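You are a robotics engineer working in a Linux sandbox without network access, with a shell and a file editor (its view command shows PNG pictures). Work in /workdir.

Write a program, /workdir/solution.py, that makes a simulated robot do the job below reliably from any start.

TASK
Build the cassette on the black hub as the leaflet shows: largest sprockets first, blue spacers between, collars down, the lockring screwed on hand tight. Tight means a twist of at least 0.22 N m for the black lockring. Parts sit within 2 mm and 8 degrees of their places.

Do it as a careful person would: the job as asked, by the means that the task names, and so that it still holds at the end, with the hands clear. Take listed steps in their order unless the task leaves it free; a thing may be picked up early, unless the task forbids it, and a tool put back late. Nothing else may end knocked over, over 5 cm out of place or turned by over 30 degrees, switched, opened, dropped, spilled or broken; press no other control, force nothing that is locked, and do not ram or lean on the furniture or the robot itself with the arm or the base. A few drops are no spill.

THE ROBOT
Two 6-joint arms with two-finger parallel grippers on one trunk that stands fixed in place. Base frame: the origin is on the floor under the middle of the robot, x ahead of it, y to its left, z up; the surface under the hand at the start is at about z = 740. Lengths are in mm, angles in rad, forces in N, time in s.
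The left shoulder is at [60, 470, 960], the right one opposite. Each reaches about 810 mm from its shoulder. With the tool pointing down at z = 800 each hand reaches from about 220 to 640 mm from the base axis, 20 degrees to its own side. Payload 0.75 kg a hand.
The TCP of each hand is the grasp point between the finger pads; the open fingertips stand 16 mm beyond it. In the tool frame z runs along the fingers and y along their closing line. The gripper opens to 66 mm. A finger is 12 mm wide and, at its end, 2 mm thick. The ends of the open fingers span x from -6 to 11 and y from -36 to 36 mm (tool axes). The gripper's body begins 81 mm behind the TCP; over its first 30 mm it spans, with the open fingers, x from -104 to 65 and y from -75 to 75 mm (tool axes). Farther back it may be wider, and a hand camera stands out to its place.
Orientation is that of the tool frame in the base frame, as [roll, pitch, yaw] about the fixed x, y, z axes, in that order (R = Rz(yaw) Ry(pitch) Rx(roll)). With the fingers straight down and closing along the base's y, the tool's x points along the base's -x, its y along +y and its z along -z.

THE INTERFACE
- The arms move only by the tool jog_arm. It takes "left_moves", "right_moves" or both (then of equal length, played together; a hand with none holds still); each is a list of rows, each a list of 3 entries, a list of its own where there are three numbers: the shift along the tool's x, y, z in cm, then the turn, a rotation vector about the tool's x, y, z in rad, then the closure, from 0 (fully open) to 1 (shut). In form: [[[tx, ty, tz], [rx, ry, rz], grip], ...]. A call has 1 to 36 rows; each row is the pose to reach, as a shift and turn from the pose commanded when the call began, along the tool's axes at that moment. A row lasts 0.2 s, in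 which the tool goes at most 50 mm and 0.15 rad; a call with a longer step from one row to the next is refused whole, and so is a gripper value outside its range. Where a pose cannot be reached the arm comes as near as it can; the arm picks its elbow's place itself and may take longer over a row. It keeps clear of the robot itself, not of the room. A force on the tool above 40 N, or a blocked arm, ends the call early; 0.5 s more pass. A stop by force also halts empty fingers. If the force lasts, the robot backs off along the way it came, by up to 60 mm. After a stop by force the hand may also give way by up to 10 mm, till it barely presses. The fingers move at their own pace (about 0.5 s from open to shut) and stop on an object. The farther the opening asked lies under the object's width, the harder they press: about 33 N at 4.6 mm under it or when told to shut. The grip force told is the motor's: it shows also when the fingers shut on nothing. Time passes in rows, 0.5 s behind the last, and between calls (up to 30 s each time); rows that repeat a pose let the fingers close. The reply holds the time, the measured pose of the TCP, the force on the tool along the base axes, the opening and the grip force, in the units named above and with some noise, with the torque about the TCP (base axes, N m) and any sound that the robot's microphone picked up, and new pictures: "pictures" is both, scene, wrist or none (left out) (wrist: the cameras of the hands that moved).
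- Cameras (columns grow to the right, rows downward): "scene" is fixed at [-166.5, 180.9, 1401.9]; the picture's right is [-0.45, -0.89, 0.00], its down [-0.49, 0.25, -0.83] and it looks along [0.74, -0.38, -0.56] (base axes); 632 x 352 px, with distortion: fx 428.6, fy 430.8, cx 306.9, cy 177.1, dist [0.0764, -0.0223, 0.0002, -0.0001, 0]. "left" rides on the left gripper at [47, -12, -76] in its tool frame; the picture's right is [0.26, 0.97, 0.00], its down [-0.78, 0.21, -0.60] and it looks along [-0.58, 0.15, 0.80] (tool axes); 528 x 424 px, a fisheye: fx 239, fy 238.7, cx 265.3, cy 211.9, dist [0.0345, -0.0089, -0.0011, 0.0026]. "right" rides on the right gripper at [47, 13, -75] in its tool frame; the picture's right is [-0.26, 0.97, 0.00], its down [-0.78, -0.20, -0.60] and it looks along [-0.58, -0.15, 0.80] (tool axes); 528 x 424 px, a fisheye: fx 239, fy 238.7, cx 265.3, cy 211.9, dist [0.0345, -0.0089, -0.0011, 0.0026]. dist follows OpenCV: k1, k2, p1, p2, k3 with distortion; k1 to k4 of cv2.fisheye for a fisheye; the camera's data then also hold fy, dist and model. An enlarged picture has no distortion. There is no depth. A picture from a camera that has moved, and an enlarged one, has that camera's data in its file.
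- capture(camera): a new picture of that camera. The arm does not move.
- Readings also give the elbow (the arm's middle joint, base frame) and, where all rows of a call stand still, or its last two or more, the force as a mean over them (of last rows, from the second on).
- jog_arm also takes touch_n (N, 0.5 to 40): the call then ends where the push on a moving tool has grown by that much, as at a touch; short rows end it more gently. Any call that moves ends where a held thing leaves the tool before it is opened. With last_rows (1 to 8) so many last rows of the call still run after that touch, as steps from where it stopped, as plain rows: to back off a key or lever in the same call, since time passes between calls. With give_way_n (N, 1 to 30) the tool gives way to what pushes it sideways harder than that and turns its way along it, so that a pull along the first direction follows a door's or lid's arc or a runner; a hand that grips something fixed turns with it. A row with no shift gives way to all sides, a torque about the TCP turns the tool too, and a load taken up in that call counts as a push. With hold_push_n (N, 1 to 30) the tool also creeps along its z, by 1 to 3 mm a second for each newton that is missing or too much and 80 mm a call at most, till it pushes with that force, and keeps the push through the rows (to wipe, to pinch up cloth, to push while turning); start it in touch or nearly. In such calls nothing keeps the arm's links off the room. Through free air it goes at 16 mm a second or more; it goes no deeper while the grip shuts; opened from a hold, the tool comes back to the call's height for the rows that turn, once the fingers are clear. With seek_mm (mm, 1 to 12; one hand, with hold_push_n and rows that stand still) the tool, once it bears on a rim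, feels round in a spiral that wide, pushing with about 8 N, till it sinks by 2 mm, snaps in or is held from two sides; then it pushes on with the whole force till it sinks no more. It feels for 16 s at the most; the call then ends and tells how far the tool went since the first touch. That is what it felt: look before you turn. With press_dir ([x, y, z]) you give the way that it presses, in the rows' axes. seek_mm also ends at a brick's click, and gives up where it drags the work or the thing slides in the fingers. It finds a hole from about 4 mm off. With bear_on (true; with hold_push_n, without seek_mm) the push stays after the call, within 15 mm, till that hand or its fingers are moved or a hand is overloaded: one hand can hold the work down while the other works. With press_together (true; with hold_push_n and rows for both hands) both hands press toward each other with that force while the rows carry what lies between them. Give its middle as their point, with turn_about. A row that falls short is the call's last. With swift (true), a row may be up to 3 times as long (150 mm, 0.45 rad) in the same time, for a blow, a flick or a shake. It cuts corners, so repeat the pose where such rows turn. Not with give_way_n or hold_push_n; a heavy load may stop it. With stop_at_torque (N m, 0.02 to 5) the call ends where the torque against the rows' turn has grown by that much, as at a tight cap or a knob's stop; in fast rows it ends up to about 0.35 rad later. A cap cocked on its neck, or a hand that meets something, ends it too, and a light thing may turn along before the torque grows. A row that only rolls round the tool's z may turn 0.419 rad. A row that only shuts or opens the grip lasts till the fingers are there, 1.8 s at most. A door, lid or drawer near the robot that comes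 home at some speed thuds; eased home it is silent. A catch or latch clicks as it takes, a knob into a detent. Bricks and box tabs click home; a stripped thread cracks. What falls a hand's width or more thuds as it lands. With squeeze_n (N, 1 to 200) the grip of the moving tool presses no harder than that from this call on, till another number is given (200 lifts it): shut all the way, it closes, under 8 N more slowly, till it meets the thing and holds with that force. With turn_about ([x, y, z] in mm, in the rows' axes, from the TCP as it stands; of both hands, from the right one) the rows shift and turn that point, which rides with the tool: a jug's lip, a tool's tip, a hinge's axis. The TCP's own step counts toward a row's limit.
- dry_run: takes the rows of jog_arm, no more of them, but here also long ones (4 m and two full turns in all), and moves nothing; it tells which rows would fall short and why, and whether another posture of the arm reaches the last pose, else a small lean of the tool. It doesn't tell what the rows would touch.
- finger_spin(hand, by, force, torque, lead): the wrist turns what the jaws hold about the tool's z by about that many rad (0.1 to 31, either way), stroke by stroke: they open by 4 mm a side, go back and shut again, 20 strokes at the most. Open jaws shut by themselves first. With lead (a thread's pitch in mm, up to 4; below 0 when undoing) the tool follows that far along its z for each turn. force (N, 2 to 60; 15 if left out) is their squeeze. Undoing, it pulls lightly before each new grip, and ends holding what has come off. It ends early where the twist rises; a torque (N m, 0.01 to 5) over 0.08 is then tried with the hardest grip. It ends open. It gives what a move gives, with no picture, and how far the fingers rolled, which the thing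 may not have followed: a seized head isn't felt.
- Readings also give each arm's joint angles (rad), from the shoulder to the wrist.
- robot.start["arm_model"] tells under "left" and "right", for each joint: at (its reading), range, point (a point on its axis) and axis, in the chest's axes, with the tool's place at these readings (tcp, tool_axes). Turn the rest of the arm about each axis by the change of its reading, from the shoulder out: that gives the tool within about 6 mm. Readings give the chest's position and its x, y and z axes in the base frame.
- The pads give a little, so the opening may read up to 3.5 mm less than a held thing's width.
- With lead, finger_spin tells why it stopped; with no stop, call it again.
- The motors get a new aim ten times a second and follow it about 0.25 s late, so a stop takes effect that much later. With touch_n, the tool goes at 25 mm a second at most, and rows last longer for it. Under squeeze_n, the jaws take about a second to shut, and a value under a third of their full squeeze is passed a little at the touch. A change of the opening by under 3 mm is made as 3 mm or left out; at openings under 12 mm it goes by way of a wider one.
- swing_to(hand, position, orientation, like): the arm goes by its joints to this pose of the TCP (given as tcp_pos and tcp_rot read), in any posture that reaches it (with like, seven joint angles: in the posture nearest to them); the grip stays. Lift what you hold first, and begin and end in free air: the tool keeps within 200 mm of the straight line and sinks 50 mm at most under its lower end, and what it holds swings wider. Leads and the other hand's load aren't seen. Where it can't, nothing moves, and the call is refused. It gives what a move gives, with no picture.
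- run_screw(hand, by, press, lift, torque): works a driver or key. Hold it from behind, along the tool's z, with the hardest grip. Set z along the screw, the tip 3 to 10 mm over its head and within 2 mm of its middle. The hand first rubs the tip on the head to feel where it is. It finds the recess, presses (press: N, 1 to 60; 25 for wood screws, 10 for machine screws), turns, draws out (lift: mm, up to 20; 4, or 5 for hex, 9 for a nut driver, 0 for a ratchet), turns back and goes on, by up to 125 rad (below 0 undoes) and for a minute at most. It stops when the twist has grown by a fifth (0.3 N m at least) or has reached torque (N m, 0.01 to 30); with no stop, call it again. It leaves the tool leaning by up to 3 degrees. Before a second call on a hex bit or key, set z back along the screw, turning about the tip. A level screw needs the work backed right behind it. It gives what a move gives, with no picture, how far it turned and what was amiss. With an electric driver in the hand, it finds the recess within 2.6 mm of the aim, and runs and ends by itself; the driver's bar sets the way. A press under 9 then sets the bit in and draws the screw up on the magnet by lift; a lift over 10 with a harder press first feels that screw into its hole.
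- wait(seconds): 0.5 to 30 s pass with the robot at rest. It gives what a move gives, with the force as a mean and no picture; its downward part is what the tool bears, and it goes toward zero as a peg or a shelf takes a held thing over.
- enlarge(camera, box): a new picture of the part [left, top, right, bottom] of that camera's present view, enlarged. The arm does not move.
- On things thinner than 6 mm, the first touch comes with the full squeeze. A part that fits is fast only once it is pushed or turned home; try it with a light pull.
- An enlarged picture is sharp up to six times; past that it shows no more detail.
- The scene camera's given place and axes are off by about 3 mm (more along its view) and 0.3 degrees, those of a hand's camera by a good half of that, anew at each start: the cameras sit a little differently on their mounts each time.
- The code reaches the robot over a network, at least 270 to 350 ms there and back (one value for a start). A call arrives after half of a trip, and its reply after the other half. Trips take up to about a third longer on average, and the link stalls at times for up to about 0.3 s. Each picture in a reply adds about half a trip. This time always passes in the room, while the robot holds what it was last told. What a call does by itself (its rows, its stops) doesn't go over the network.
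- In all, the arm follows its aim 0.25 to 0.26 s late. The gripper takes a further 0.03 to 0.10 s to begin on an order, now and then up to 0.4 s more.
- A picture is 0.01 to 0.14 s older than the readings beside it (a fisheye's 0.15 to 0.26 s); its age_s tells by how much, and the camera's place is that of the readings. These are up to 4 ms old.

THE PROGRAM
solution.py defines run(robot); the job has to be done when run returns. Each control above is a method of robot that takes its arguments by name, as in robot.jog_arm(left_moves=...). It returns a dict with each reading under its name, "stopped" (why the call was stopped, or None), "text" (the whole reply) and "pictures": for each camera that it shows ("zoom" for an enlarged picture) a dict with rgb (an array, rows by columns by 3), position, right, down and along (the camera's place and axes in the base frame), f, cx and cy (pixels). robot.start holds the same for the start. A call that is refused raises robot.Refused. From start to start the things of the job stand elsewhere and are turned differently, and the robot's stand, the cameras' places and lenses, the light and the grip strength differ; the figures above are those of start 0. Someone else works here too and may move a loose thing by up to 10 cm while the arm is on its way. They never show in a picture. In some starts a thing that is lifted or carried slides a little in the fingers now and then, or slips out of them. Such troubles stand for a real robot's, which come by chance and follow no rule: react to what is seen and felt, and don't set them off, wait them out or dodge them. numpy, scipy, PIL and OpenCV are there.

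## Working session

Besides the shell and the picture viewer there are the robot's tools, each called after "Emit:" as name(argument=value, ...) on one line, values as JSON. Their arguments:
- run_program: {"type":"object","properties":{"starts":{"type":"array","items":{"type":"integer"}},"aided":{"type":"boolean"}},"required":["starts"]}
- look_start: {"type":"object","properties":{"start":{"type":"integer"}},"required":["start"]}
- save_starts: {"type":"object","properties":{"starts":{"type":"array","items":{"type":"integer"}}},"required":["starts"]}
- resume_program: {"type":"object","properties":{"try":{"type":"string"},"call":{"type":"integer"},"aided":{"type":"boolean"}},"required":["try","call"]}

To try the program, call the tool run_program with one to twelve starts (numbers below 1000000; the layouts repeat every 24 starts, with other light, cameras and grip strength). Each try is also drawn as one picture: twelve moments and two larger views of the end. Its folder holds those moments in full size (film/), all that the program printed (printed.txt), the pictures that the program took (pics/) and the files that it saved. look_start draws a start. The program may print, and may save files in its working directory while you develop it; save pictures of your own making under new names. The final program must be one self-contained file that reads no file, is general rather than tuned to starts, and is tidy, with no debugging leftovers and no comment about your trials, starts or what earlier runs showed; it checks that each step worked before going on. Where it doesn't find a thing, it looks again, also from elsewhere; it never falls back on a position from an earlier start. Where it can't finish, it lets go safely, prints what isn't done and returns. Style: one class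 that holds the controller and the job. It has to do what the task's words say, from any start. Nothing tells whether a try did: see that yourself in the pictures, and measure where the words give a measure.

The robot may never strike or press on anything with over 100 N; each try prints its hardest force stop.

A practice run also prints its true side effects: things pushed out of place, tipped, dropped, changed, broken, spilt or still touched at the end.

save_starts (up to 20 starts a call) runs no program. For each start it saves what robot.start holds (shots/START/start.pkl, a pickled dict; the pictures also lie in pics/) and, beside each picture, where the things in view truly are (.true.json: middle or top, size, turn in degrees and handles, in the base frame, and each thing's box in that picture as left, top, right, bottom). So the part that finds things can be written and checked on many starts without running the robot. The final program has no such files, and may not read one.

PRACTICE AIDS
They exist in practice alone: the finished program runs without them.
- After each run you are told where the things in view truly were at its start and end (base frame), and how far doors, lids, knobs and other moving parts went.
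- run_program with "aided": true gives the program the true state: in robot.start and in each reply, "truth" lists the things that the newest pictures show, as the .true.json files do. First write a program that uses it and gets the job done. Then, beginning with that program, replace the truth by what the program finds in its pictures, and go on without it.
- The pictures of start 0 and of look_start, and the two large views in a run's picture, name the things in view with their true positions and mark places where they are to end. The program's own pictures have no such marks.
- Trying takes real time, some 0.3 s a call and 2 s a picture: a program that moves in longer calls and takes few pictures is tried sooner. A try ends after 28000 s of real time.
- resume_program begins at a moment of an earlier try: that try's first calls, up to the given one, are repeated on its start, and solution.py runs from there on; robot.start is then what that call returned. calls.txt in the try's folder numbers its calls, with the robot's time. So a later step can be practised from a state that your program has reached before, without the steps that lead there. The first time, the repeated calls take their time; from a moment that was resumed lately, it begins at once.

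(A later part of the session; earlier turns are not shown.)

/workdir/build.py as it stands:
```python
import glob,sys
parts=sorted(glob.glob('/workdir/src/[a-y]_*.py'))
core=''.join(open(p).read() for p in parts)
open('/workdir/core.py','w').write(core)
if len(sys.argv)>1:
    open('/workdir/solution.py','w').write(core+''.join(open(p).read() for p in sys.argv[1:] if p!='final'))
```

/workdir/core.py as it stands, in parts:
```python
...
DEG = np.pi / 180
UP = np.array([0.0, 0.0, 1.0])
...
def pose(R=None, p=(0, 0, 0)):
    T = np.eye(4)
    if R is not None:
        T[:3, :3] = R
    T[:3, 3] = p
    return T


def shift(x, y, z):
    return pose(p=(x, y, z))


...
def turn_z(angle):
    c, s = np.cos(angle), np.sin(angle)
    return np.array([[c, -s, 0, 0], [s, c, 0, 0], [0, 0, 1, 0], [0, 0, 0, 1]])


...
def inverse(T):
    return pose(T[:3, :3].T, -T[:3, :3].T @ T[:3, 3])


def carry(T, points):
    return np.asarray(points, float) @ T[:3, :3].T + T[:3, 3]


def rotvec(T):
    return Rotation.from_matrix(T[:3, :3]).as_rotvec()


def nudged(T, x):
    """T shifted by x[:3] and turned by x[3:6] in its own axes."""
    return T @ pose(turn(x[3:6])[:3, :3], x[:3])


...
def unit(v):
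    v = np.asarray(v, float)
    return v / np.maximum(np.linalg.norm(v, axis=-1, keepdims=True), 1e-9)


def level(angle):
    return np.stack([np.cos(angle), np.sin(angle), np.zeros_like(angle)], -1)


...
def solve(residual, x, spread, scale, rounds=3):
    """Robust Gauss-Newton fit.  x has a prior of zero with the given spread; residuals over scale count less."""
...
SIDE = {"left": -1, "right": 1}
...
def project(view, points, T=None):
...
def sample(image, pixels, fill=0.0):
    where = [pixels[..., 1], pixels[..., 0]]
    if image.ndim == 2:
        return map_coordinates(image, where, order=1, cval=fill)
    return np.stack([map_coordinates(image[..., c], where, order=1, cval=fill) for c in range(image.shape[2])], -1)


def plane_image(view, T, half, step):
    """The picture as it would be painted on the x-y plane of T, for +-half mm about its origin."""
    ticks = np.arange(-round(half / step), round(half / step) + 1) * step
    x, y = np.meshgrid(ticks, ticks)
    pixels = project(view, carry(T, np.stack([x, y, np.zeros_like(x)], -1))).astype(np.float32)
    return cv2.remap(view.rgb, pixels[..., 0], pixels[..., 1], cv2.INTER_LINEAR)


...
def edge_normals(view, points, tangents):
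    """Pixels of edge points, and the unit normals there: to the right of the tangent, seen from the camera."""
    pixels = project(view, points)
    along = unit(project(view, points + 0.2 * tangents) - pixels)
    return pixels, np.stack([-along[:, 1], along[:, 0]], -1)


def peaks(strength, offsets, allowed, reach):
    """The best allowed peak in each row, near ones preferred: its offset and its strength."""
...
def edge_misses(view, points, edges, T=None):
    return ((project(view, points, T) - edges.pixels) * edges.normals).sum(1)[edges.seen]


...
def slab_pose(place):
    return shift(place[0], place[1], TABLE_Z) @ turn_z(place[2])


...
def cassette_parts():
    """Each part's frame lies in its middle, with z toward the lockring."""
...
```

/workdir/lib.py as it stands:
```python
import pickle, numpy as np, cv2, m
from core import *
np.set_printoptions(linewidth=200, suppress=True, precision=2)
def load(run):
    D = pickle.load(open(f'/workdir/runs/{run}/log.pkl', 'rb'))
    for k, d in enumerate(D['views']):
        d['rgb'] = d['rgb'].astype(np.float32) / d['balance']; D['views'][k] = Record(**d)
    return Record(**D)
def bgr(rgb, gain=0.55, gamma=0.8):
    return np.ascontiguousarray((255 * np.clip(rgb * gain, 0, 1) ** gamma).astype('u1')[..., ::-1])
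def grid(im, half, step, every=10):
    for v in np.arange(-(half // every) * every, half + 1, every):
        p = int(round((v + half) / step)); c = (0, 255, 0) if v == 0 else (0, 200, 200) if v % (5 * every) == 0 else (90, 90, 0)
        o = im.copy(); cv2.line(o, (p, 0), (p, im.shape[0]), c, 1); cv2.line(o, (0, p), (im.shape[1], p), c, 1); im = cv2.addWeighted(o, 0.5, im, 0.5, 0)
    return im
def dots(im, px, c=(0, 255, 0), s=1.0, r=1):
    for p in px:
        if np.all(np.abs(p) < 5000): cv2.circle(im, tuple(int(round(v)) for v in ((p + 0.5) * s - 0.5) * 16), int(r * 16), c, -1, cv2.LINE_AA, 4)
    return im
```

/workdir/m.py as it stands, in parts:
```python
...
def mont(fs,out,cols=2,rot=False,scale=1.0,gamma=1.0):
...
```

View /workdir/v/m.png

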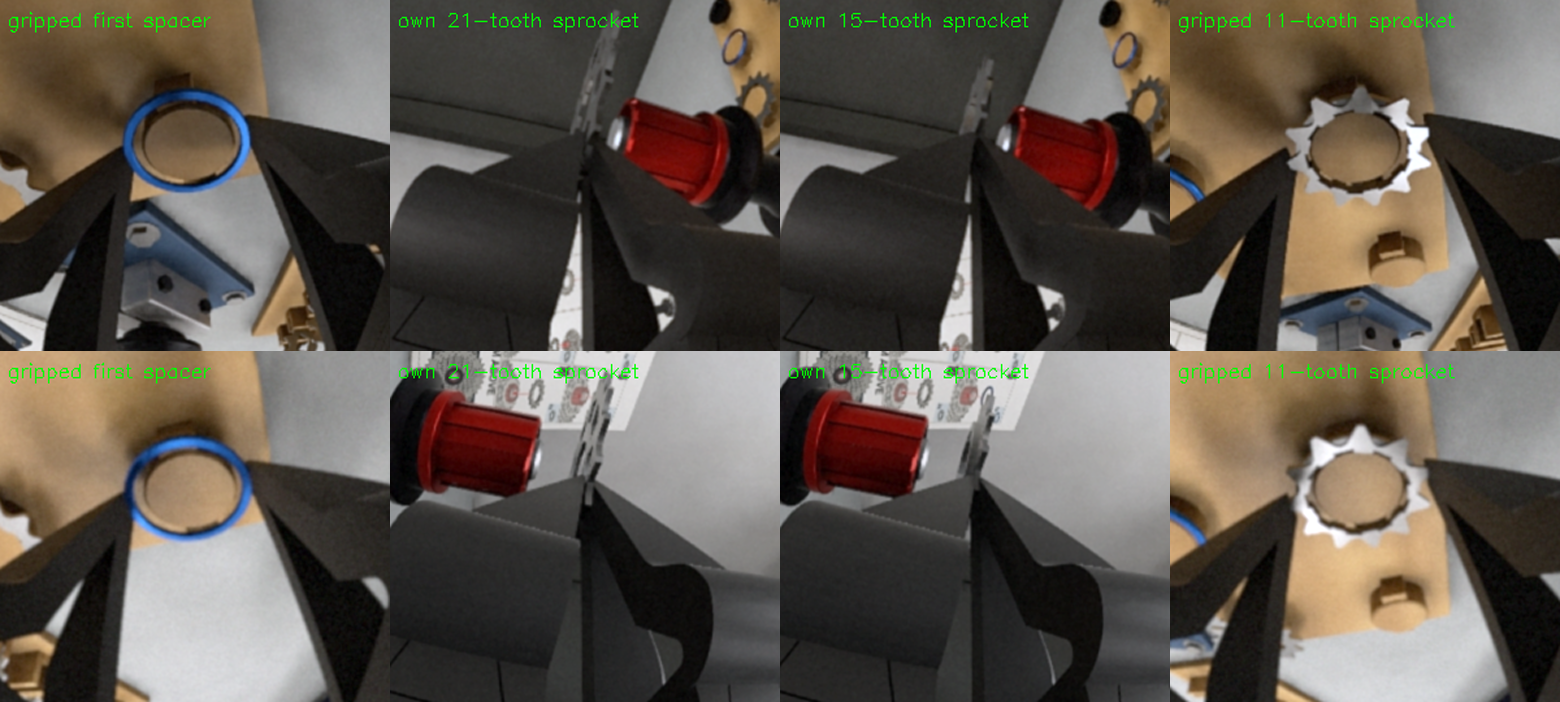

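```bash
cd /workdir && python3 - <<'E'
from lib import *
from scipy.optimize import least_squares
D=load('016_start4'); P={p.name:p for p in cassette_parts()}
ims=[];pol=[]
for v in D.views:
    tag=getattr(v,'tag','')
    if tag.startswith('held') and v.hand=='right' and tag[5:] in P and P[tag[5:]].hand=='left' and v.T[2,2]<-0.9:
        part=P[tag[5:]]; T=v.tools['left']@v.held@shift(0,0,part.height/2)
        if abs(unit(T[:3,3]-v.T[:3,3])[2])<0.98: continue
        half=part.radius+4; st=half/270
        ims.append(grid(bgr(plane_image(v,T,half,st),0.5),half,st,10))
for v in D.views:
    if getattr(v,'tag','')=='above 11-tooth sprocket':
        part=P['11-tooth sprocket']; T=slab_pose(D.places['board'])@part.home@shift(0,0,2); half=28; st=half/270
        ims.append(grid(bgr(plane_image(v,T,half,st),0.5),half,st,10))
m.mont(ims,'v/m.png',3,scale=1)
E
```

```text
(no output)
```

View /workdir/v/m.png

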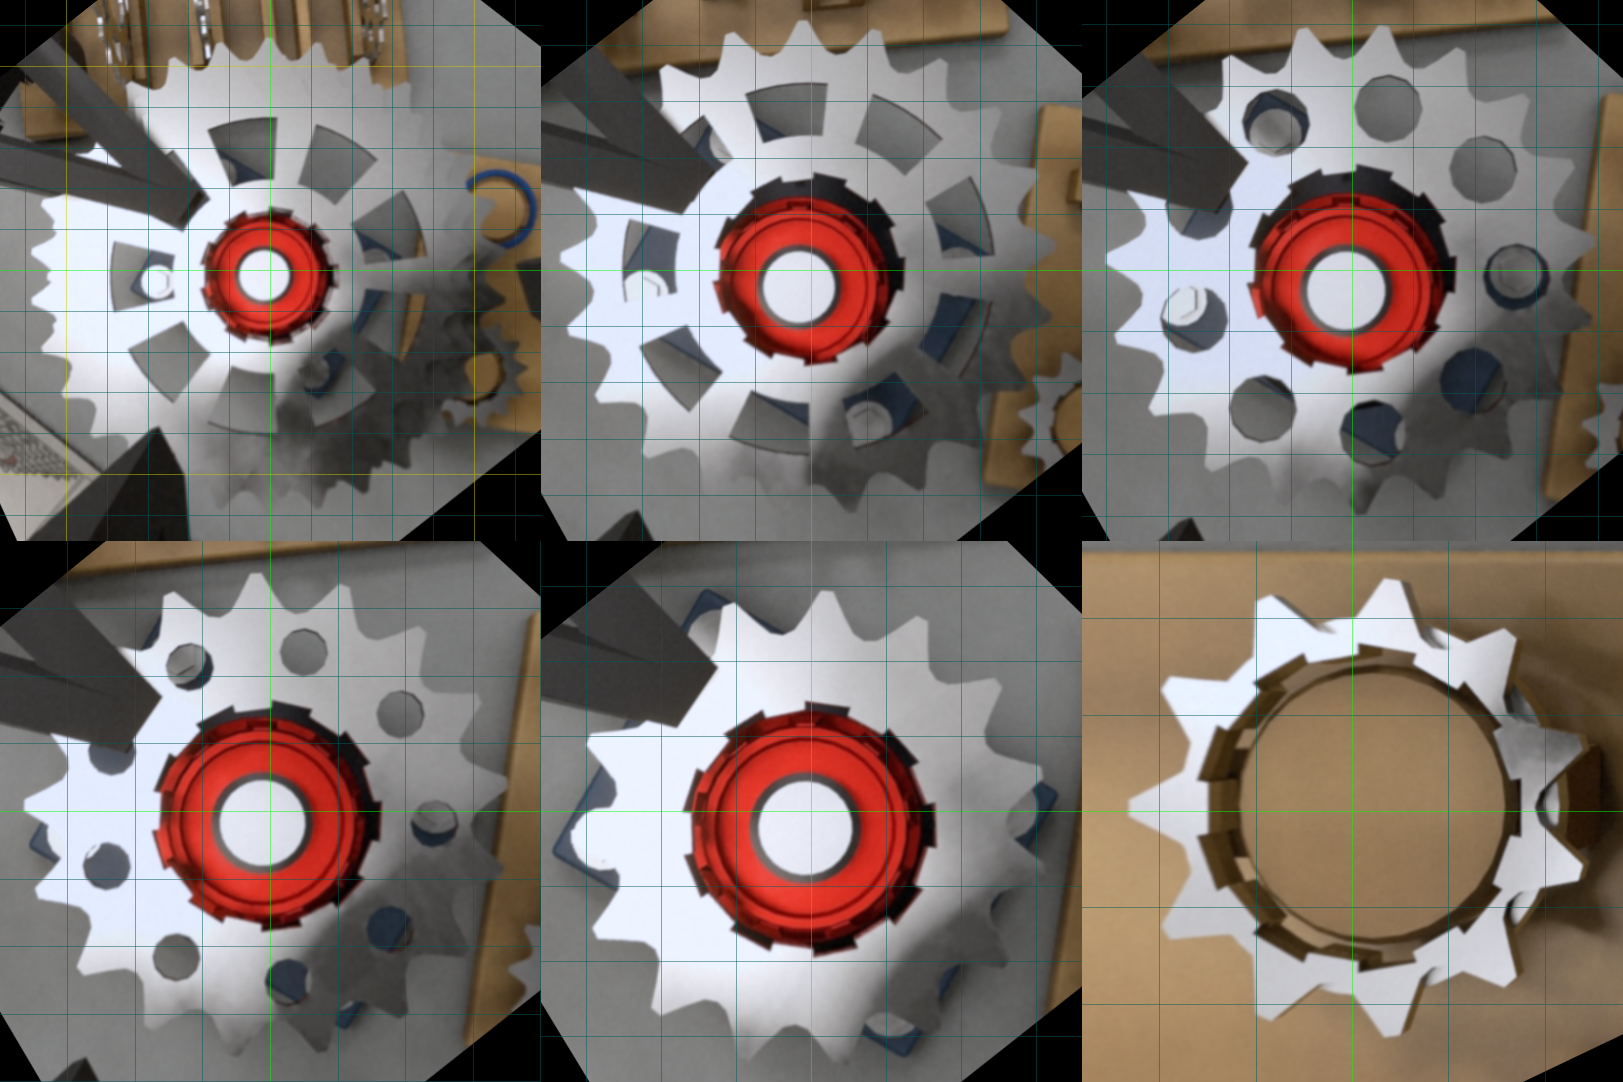

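```bash
cd /workdir && cat > src/f_fit.py <<'E'


# ---------------------------------------------------------------- finding a known outline in a picture
# An outline is an array of edge points, each with its place, its tangent and the normals of its two faces.

def edge_maps(view):
    """For eight directions, how clearly an edge of that direction shows at each pixel of the halved picture."""
    small = cv2.resize(view.rgb, None, fx=0.5, fy=0.5, interpolation=cv2.INTER_AREA)
    gx, gy = (cv2.Sobel(np.sqrt(small + 0.05), -1, *order) for order in ((1, 0), (0, 1)))
    strength = [np.linalg.norm(np.cos(a) * gx + np.sin(a) * gy, axis=-1) for a in np.arange(8) * np.pi / 8]
    clear = [np.maximum(strength[k] - strength[(k + 4) % 8], 0) for k in range(8)]
    floor = 0.05 + 2 * np.median(strength[0])
    maps = [(c / (c + floor)).astype(np.float32) for c in clear]
    return np.array([cv2.GaussianBlur(m, (0, 0), 0.8) - cv2.GaussianBlur(m, (0, 0), 5) for m in maps])


def in_sight(view, outline, T):
    """Those points of the outline at T that face the camera, lie in the picture and are not covered."""
    sight = unit(carry(inverse(T), view.T[:3, 3]) - outline[:, 0])
    outline = outline[np.einsum("nij,nj->ni", outline[:, 2:], sight).max(1) > 0.1]
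    points = carry(T, outline[:, 0])
    free = sample(view.free, project(view, points)) > 0.99
    for cover in view.covers:
        eye, local = carry(inverse(cover.T), view.T[:3, 3]), carry(inverse(cover.T), points)
        for z in (-cover.height / 2, cover.height / 2):
            share = (z - eye[2]) / (local[:, 2] - eye[2])
            radius = np.linalg.norm((eye + share[:, None] * (local - eye))[:, :2], axis=1)
            free &= (share > 1) | (radius < cover.inner) | (radius > cover.outer)
    return outline[free]


def match(view, outline, poses, reach):
    """The best of these poses, each shifted across the line of sight by up to reach mm."""
    if view.maps is None:
        view.maps = edge_maps(view)
    distance = np.linalg.norm(poses[0][:3, 3] - view.T[:3, 3])
    span = int(reach * view.focal[0] / distance / 2) + 1
    padded = np.pad(view.maps, ((0, 0), (span, span + 1), (span, span + 1)))
    windows = np.lib.stride_tricks.sliding_window_view(padded, (2 * span + 1,) * 2, (1, 2))
    best = (-np.inf, poses[0], (0, 0))
    for T in poses:
        seen = in_sight(view, outline, T)
        pixels, normals = edge_normals(view, carry(T, seen[:, 0]), seen[:, 1] @ T[:3, :3].T)
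        column, row = (pixels / 2 + 0.25).astype(int).T
        direction = np.round(np.arctan2(normals[:, 1], normals[:, 0]) * 8 / np.pi).astype(int) % 8
        score = windows[direction, row, column].sum(0) / (len(seen) + 0.1 * len(outline))
        if score.max() > best[0]:
            best = (score.max(), T, np.array(np.unravel_index(score.argmax(), score.shape))[::-1] - span)
    _, T, offset = best
    across = view.T[:3, :2].T
    slope = project(view, T[:3, 3] + across) - project(view, T[:3, 3])
    return pose(p=np.linalg.solve(slope.T, 2.0 * np.array(offset)) @ across) @ T


def outline_edges(view, outline, T, reach):
    """The edges in the picture that lie within reach pixels of the outline at T."""
    seen = in_sight(view, outline, T)
    pixels, normals = edge_normals(view, carry(T, seen[:, 0]), seen[:, 1] @ T[:3, :3].T)
    offsets = np.arange(-reach - 1.5, reach + 1.51, 0.5)
    line, along = pixels[:, None] + normals[:, None] * offsets[:, None], normals[:, None, ::-1] * (1, -1)
    left, right = sample(view.rgb, line - along), sample(view.rgb, line + along)
    rgb = (left + right) / 2
    strength = np.linalg.norm(rgb[:, 4:] - rgb[:, :-4], axis=-1)
    straight = np.linalg.norm(left - right, axis=-1)[:, 2:-2] < 0.6 * strength
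    offset, peak = peaks(strength, offsets[2:-2], straight, reach)
    return Record(points=seen[:, 0], pixels=pixels + normals * offset[:, None], normals=normals, seen=peak > 0.035)


def refine(views, outline, T, spread, reaches=(4, 2.5, 1.5), prior=None):
    """Fits the outline's pose to the edges; returns it with the share of the outline that was confirmed."""
    prior = T if prior is None else prior
    x = np.r_[(inverse(prior) @ T)[:3, 3], rotvec(inverse(prior) @ T)]
    for reach in reaches:
        found = [outline_edges(view, outline, nudged(prior, x), reach) for view in views]

        def residual(x):
            return np.concatenate([edge_misses(view, carry(nudged(prior, x), edges.points), edges)
                                   for view, edges in zip(views, found)])

        x = solve(residual, x, np.array(spread, float), 0.3 + reach / 4, rounds=2)
    count = sum(len(edges.points) for edges in found)
    return nudged(prior, x), (np.abs(residual(x)) < 0.8).sum() / (count + 0.1 * len(outline) * len(views))


def deeper(view, T, steps):
    """T moved along the line of sight by each of these distances."""
    return [pose(p=step * unit(T[:3, 3] - view.T[:3, 3])) @ T for step in steps]
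E
cat > src/e_shape.py <<'E'


# ---------------------------------------------------------------- outlines of the hub and the parts

G = dict(tooth=[1.4, 1.3, 0.0, -1.7, -3.0, -3.7, -3.9], bore=[16.3, 17.6, 9.8], rim=[14.0, 16.0], rib=[17.3, 2.65, 16.0, 1.4, 1.7],
         cap=[7.5, 2.8, 8.8, 1.5], seat=[21.0, 37.0], w30=[22.5, 38.0, 5.5, 50.0, 44.0], w21=[24.5, 33.5, 7.0], h19=[25.7, 5.2], h17=[24.3, 3.4],
         spacer=[17.7, 20.75, 2.6], collar=[20.3, 2.4], plate=[1.8, 4.2], lock=[10.5, 19.5, 6.0, 15.0])


def edge_points(a, b, face, other, spacing):
    """Outline points spread along the straight edges from a to b."""
    rows = []
    for a, b, face, other in zip(*np.broadcast_arrays(a, b, face, other)):
        count = max(1, int(np.linalg.norm(b - a) / spacing))
        rows += [[a + (b - a) * (k + 0.5) / count, unit(b - a), face, other] for k in range(count)]
    return np.array(rows)


def wall(radii, angles, levels, spacing=2.0, hollow=False):
    """The edges of a wall on a closed polygon; levels lists (z, +1 or -1) for its top and bottom edges."""
    corners = np.asarray(radii, float)[..., None] * level(np.asarray(angles, float))
    return loop(corners, levels, spacing, hollow)


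def loop(corners, levels, spacing, hollow):
    ends = np.roll(corners, -1, 0)
    out = np.cross(unit(ends - corners), -UP if hollow else UP)
    return np.vstack([edge_points(corners + z * UP, ends + z * UP, out, side * UP, spacing) for z, side in levels])


def circle(radius, levels, hollow=False, count=60):
    return wall(radius / np.cos(np.pi / count), np.arange(count) * 2 * np.pi / count, levels, 99, hollow)


def repeated(outline, count):
    return np.vstack([outline @ turn_z(k * 2 * np.pi / count)[:3, :3].T for k in range(count)])


def teeth_outline(teeth, levels):
    shares = np.array([0.0, 0.07, 0.14, 0.23, 0.32, 0.41, 0.5])
    shares, heights = np.r_[-shares[:0:-1], shares[1:-1]], np.r_[G['tooth'][:0:-1], G['tooth'][1:-1]]
    angles = (np.arange(teeth)[:, None] + 0.5 + shares).ravel() * 2 * np.pi / teeth
    return wall(np.tile(heights, teeth) + 6.35 / np.sin(np.pi / teeth), angles, levels, 9)


def bore_outline(levels):
    inner, outer, half = G['bore']
    angles = np.array([-half, 0, half, half, 20, 40 - half])
    return wall(np.tile([outer] * 3 + [inner] * 3, 9), (np.arange(9)[:, None] * 40 + angles).ravel() * DEG, levels, 1.3, True)


def window_outline(inner, outer, spoke, levels):
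    angles = np.linspace(spoke, 40 - spoke, 5) * DEG
    return repeated(wall([outer] * 5 + [inner] * 5, np.r_[angles, angles[::-1]], levels, 3.5, True), 9)


def hole_outline(centre, radius, levels):
    return repeated(loop(radius * level(np.arange(12) * np.pi / 6) + (centre, 0, 0), levels, 9, True), 9)


def sprocket_outlines(teeth):
    """The nine-fold features of a sprocket, and its teeth."""
    plate, tall = G['plate']
    if teeth == 30:
        top, bottom = [(5.0, 1)], [(-5.0, -1)]
        inner, outer, spoke, wide, middle = G['w30']
        nine = [bore_outline(top + bottom), window_outline(inner, outer, spoke, top), window_outline(inner, wide, spoke, bottom)]
        return np.vstack(nine), np.vstack([teeth_outline(30, [(-5.0 + plate, 1), (-5.0, -1)]), teeth_outline(24, top)])
    if teeth <= 15:
        top = tall / 2
        return (np.vstack([bore_outline([(top, 1), (-top, -1)])]),
                teeth_outline(teeth, [(top, 1), (top - plate, -1)]))
    both = [(plate / 2, 1), (-plate / 2, -1)]
    holes = window_outline(*G['w21'], both) if teeth == 21 else hole_outline(*G['h%d' % teeth], both)
    return np.vstack([bore_outline(both), holes]), teeth_outline(teeth, both)


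def spacer_outline():
    inner, outer, height = G['spacer']
    both = [(height / 2, 1), (-height / 2, -1)]
    return np.vstack([circle(inner, both, True), circle(outer, both)])


def lockring_outline():
    inner, outer, head, thread = G['lock']
    return np.vstack([circle(inner, [(7, 1)], True), circle(outer, [(7, 1), (7 - head, -1)])])


def hub_outlines():
    """The round features of the freehub and its ribs; the origin is the middle of its top, a rib lies on x."""
    cap_top, cap_z, cap_rim, cap_low = G['cap']
    radius, half, start, narrow, drop = G['rib']
    rounds = [circle(G['rim'][0], [(0, 1)], True), circle(G['rim'][1], [(0, 1)]), circle(cap_top, [(cap_z, 1)], count=36),
              circle(cap_rim, [(cap_low, 1)], count=36)]
    out, side = np.array([1.0, 0, 0]), np.array([0, 1.0, 0])
    ribs = [edge_points([[radius, -half, -drop]], [[radius, half, -drop]], out, UP, 1.3)]
    for s in (-1, 1):
        ribs += [edge_points([[start, s * narrow, 0]], [[radius, s * half, -drop]], UP, s * side, 1.0),
                 edge_points([[radius, s * half, -drop]], [[radius, s * half, -12]], out, s * side, 2.5)]
    return np.vstack(rounds), repeated(np.vstack(ribs), 9)


def finger_corners(T, opening):
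    """The corners of each finger."""
    return [carry(T, [[x, side * (opening / 2 + y), z] for x, y, z in (
        (-3, 0, 16), (7, 0, 16), (-3, 2, 16), (7, 2, 16), (-28, 4, -45), (28, 4, -45), (-28, 28, -42), (28, 28, -42))])
        for side in (-1, 1)]


def mask_fingers(view, fingers):
    free = np.ones(view.rgb.shape[:2], np.float32)
    for corners in fingers:
        if carry(inverse(view.T), corners)[:, 2].min() > 5:
            cv2.fillConvexPoly(free, cv2.convexHull(np.round(project(view, corners)).astype(np.int32)), 0)
    view.free = cv2.erode(free, np.ones((11, 11)), borderValue=0)
    view.covers, view.maps = [], None
E
python3 build.py; cat > geo.py <<'E'
from lib import *
import core, time
P={p.name:p for p in cassette_parts()}
def prep(v):
    mask_fingers(v,[c for h in SIDE for c in finger_corners(v.tools[h],v.open[h])]); return v
def draw(v,outline,T,s=1.0,reach=1.5):
    im=bgr(v.rgb); im=cv2.resize(im,None,fx=s,fy=s,interpolation=cv2.INTER_CUBIC)
    e=outline_edges(v,outline,T,reach); px=project(v,carry(T,e.points)); ok=e.seen&(np.abs(((px-e.pixels)*e.normals).sum(1))<0.8)
    dots(im,px[ok],(0,255,0),s,1); dots(im,px[~ok],(255,0,255),s,1); return im
def part_outlines(part):
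    if part.kind=='sprocket': return sprocket_outlines(part.teeth)
    return (spacer_outline() if part.kind=='spacer' else lockring_outline()), np.zeros((0,4,3))
def items(runs):
    out=[]
    for r in runs:
        D=load(r)
        for v in D.views:
            tag=getattr(v,'tag',''); kind,_,name=tag.partition(' ')
            if kind=='hub': out.append(Record(v=prep(v),name='hub',kind=kind,T=slab_pose(D.places['foot'])@shift(0,0,152),run=r))
            elif kind in('side','held') or kind=='above' and v.hand=='right':
                part=P[name]
                if kind=='held' and v.open[part.hand]<0.3: continue
                T=v.tools[part.hand]@v.held if kind=='held' else slab_pose(D.places[part.slab])@part.home
                out.append(Record(v=prep(v),name=name,kind=kind,T=T,run=r))
    return out
def outl(name): return hub_outlines() if name=='hub' else part_outlines(P[name])
if __name__=='__main__':
    I=items(['014_start0','015_start0','016_start4','016_start9']); ims=[]
    for it in I:
        t0=time.time(); a,b=outl(it.name); full=np.vstack([a,b]); v=it.v
        if it.name=='hub':
            T=match(v,a,deeper(v,it.T,np.arange(-9,9.1,1.5)),6); T=match(v,full,[T@turn_z(k*DEG) for k in range(-20,20,2)],0.4)
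        else:
            T=match(v,full,[U@turn_z(k*DEG) for U in deeper(v,it.T,np.arange(-6,6.1,2)) for k in np.arange(-4,4.1,1)],5)
        tilt=0.002 if it.name=='hub' else 0.01
        it.F,it.score=refine([v],full,T,[2,2,2,tilt,tilt,0.05])
        d=inverse(it.T)@it.F
        print(it.run,it.kind,it.name,d[:3,3],rotvec(d)/DEG,round(it.score,2),round(time.time()-t0,1))
    pickle.dump([(it.F,it.score) for it in I],open('v/geo0.pkl','wb'))
    m.mont([draw(it.v,np.vstack(outl(it.name)),it.F) for it in I if it.run=='016_start9' and (it.name in('hub','sprocket cluster','21-tooth sprocket','first spacer','11-tooth sprocket','lockring'))][:12],'v/m.png',4,scale=0.75)
E
python3 geo.py
```

```text
014_start0 hub hub [-1.39  1.11 -4.38] [  0.01   0.   -17.04] 0.33 0.1
014_start0 hub hub [-2.93  2.92 -0.42] [-0.02 -0.08 -0.19] 0.3 0.0
014_start0 hub hub [-1.73  6.04 -0.73] [0.05 0.01 0.13] 0.32 0.0
014_start0 hub hub [-0.32  1.61  2.43] [-0.14 -0.11 -0.38] 0.35 0.0
014_start0 hub hub [-1.59 -3.81  1.66] [ 0.06  0.17 -0.32] 0.34 0.0
014_start0 hub hub [-1.16  4.12  3.39] [-0.06  0.3   0.63] 0.33 0.0
014_start0 side sprocket cluster [ 3.2   0.   -0.26] [-0.3   0.59  0.83] 0.32 0.1
015_start0 side sprocket cluster [ 3.04  0.08 -0.9 ] [-0.3   0.65  0.75] 0.33 0.1
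015_start0 held sprocket cluster [-3.16 -2.63 -0.15] [-0.38  0.28 -0.91] 0.39 0.1
015_start0 above first spacer [-0.06 -0.63 -2.52] [-0.63  0.29  3.06] 0.34 0.0
016_start4 hub hub [-0.34  2.46 -4.41] [  0.    -0.   -16.94] 0.34 0.0
016_start4 hub hub [-3.24  3.75 -2.83] [ -0.04  -0.04 -20.03] 0.39 0.0
016_start4 side sprocket cluster [ 2.56 -0.34 -0.85] [-0.07  1.08  0.05] 0.32 0.1
016_start4 held sprocket cluster [-0.27  1.46 -2.09] [-0.2   0.36 -0.03] 0.43 0.1
016_start4 held sprocket cluster [-0.78  1.17 -1.82] [-0.17  0.13 -0.05] 0.46 0.1
016_start4 above first spacer [-0.32  0.11 -2.68] [-0.06 -0.36  3.06] 0.43 0.0
016_start4 side 21-tooth sprocket [ 2.54 -2.53 -0.68] [-0.09 -0.12  2.7 ] 0.46 0.1
016_start4 held 21-tooth sprocket [-0.43 -0.21 -1.27] [-0.61  0.59  2.82] 0.58 0.1
016_start4 held 21-tooth sprocket [-0.84 -0.86 -1.37] [-0.47  0.36  2.76] 0.54 0.1
016_start4 side 19-tooth sprocket [ 2.47 -2.22 -0.97] [-0.05 -0.15  2.58] 0.42 0.1
016_start4 held 19-tooth sprocket [-0.09 -0.12 -1.65] [-0.35  0.32  2.63] 0.47 0.1
016_start4 held 19-tooth sprocket [-1.17 -0.84 -0.88] [-0.41  0.21  2.64] 0.38 0.1
016_start4 side 17-tooth sprocket [ 2.2  -1.85 -0.45] [-0.07 -0.25  2.47] 0.38 0.1
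016_start4 held 17-tooth sprocket [-0.47  0.7  -2.04] [-0.41  0.19  2.65] 0.41 0.1
016_start4 held 17-tooth sprocket [-1.18  0.12 -1.5 ] [-0.21  0.02  2.6 ] 0.37 0.1
016_start4 side 15-tooth sprocket [ 2.04  0.81 -1.03] [-0.07 -0.34 -1.99] 0.44 0.1
016_start4 held 15-tooth sprocket [-0.23  2.39 -2.72] [-0.13 -0.01 -1.86] 0.44 0.1
016_start4 held 15-tooth sprocket [-0.43  1.86 -2.91] [ 0.12 -0.48 -1.98] 0.48 0.1
016_start4 above 13-tooth sprocket [-0.38  0.04 -2.73] [-0.01 -0.22  0.01] 0.5 0.1
016_start4 held 13-tooth sprocket [-0.54  0.32 -2.87] [-0.01 -0.22 -0.08] 0.52 0.1
016_start4 above 11-tooth sprocket [-0.85 -0.1  -2.86] [-0.    0.   -0.03] 0.41 0.1
016_start4 held 11-tooth sprocket [-1.21 -0.86 -2.49] [0.06 0.04 0.01] 0.43 0.1
016_start4 above lockring [-1.14 -1.11 -3.92] [ 1.69 -0.38 -0.05] 0.32 0.0
016_start4 held lockring [-0.9   0.07 -4.17] [-0.    0.04 -1.09] 0.33 0.0
016_start9 hub hub [ 0.07  0.66 -5.88] [ 0.    0.01 16.93] 0.39 0.0
016_start9 hub hub [-0.67  0.88  1.36] [-0.02 -0.07 -0.04] 0.37 0.0
016_start9 side sprocket cluster [ 2.35 -0.34 -0.99] [-0.15  1.2  -0.01] 0.34 0.1
016_start9 held sprocket cluster [ 2.34 -1.46 -1.48] [-0.04  0.02 -0.71] 0.35 0.1
016_start9 held sprocket cluster [ 1.62 -1.3  -1.34] [-0.25 -0.16 -0.68] 0.4 0.1
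016_start9 above first spacer [-0.27 -0.5  -2.48] [0.2  1.32 4.1 ] 0.42 0.0
016_start9 held first spacer [-0.89  0.62 -2.91] [ 0.21  0.66 -0.  ] 0.49 0.0
016_start9 side 21-tooth sprocket [ 2.1  -2.89 -2.32] [-0.06  0.05  2.71] 0.49 0.1
016_start9 held 21-tooth sprocket [ 1.76 -3.8  -1.14] [-0.02 -0.13  2.05] 0.52 0.1
016_start9 held 21-tooth sprocket [ 1.12 -3.82 -1.66] [-0.19 -0.22  2.01] 0.49 0.1
016_start9 side 19-tooth sprocket [ 2.55 -1.22 -2.49] [-0.14 -0.24  2.57] 0.43 0.1
016_start9 held 19-tooth sprocket [ 3.35 -1.94 -0.87] [-0.28 -0.05  2.02] 0.43 0.1
016_start9 held 19-tooth sprocket [ 3.02 -2.71 -0.63] [-0.17 -0.15  1.98] 0.34 0.1
016_start9 side 17-tooth sprocket [ 1.67 -2.65 -2.05] [-0.18 -0.01  2.54] 0.39 0.1
016_start9 held 17-tooth sprocket [ 1.51 -3.39 -0.7 ] [-0.17 -0.23  1.86] 0.37 0.1
016_start9 held 17-tooth sprocket [ 0.76 -3.56 -0.65] [-0.44 -0.21  1.97] 0.37 0.1
016_start9 side 15-tooth sprocket [ 1.94  0.55 -2.67] [-0.22 -0.31 -2.14] 0.44 0.1
016_start9 held 15-tooth sprocket [ 1.59 -0.66 -0.93] [-0.11 -0.06 -2.61] 0.44 0.1
016_start9 held 15-tooth sprocket [ 0.84 -0.38 -1.34] [-0.14 -0.21 -2.57] 0.42 0.1
016_start9 above 13-tooth sprocket [-0.4  -0.16 -2.69] [-0.07 -0.08 -0.  ] 0.42 0.1
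016_start9 above 11-tooth sprocket [-0.77 -0.29 -3.  ] [ 0.06  0.24 -0.04] 0.35 0.1
016_start9 held 11-tooth sprocket [-0.83 -1.35 -2.76] [0.02 0.12 0.1 ] 0.44 0.1
016_start9 above lockring [-2.3  -0.99 -6.41] [0.36 0.4  1.  ] 0.39 0.0
016_start9 held lockring [-2.16 -2.19 -4.93] [0.91 0.06 1.06] 0.34 0.0
```

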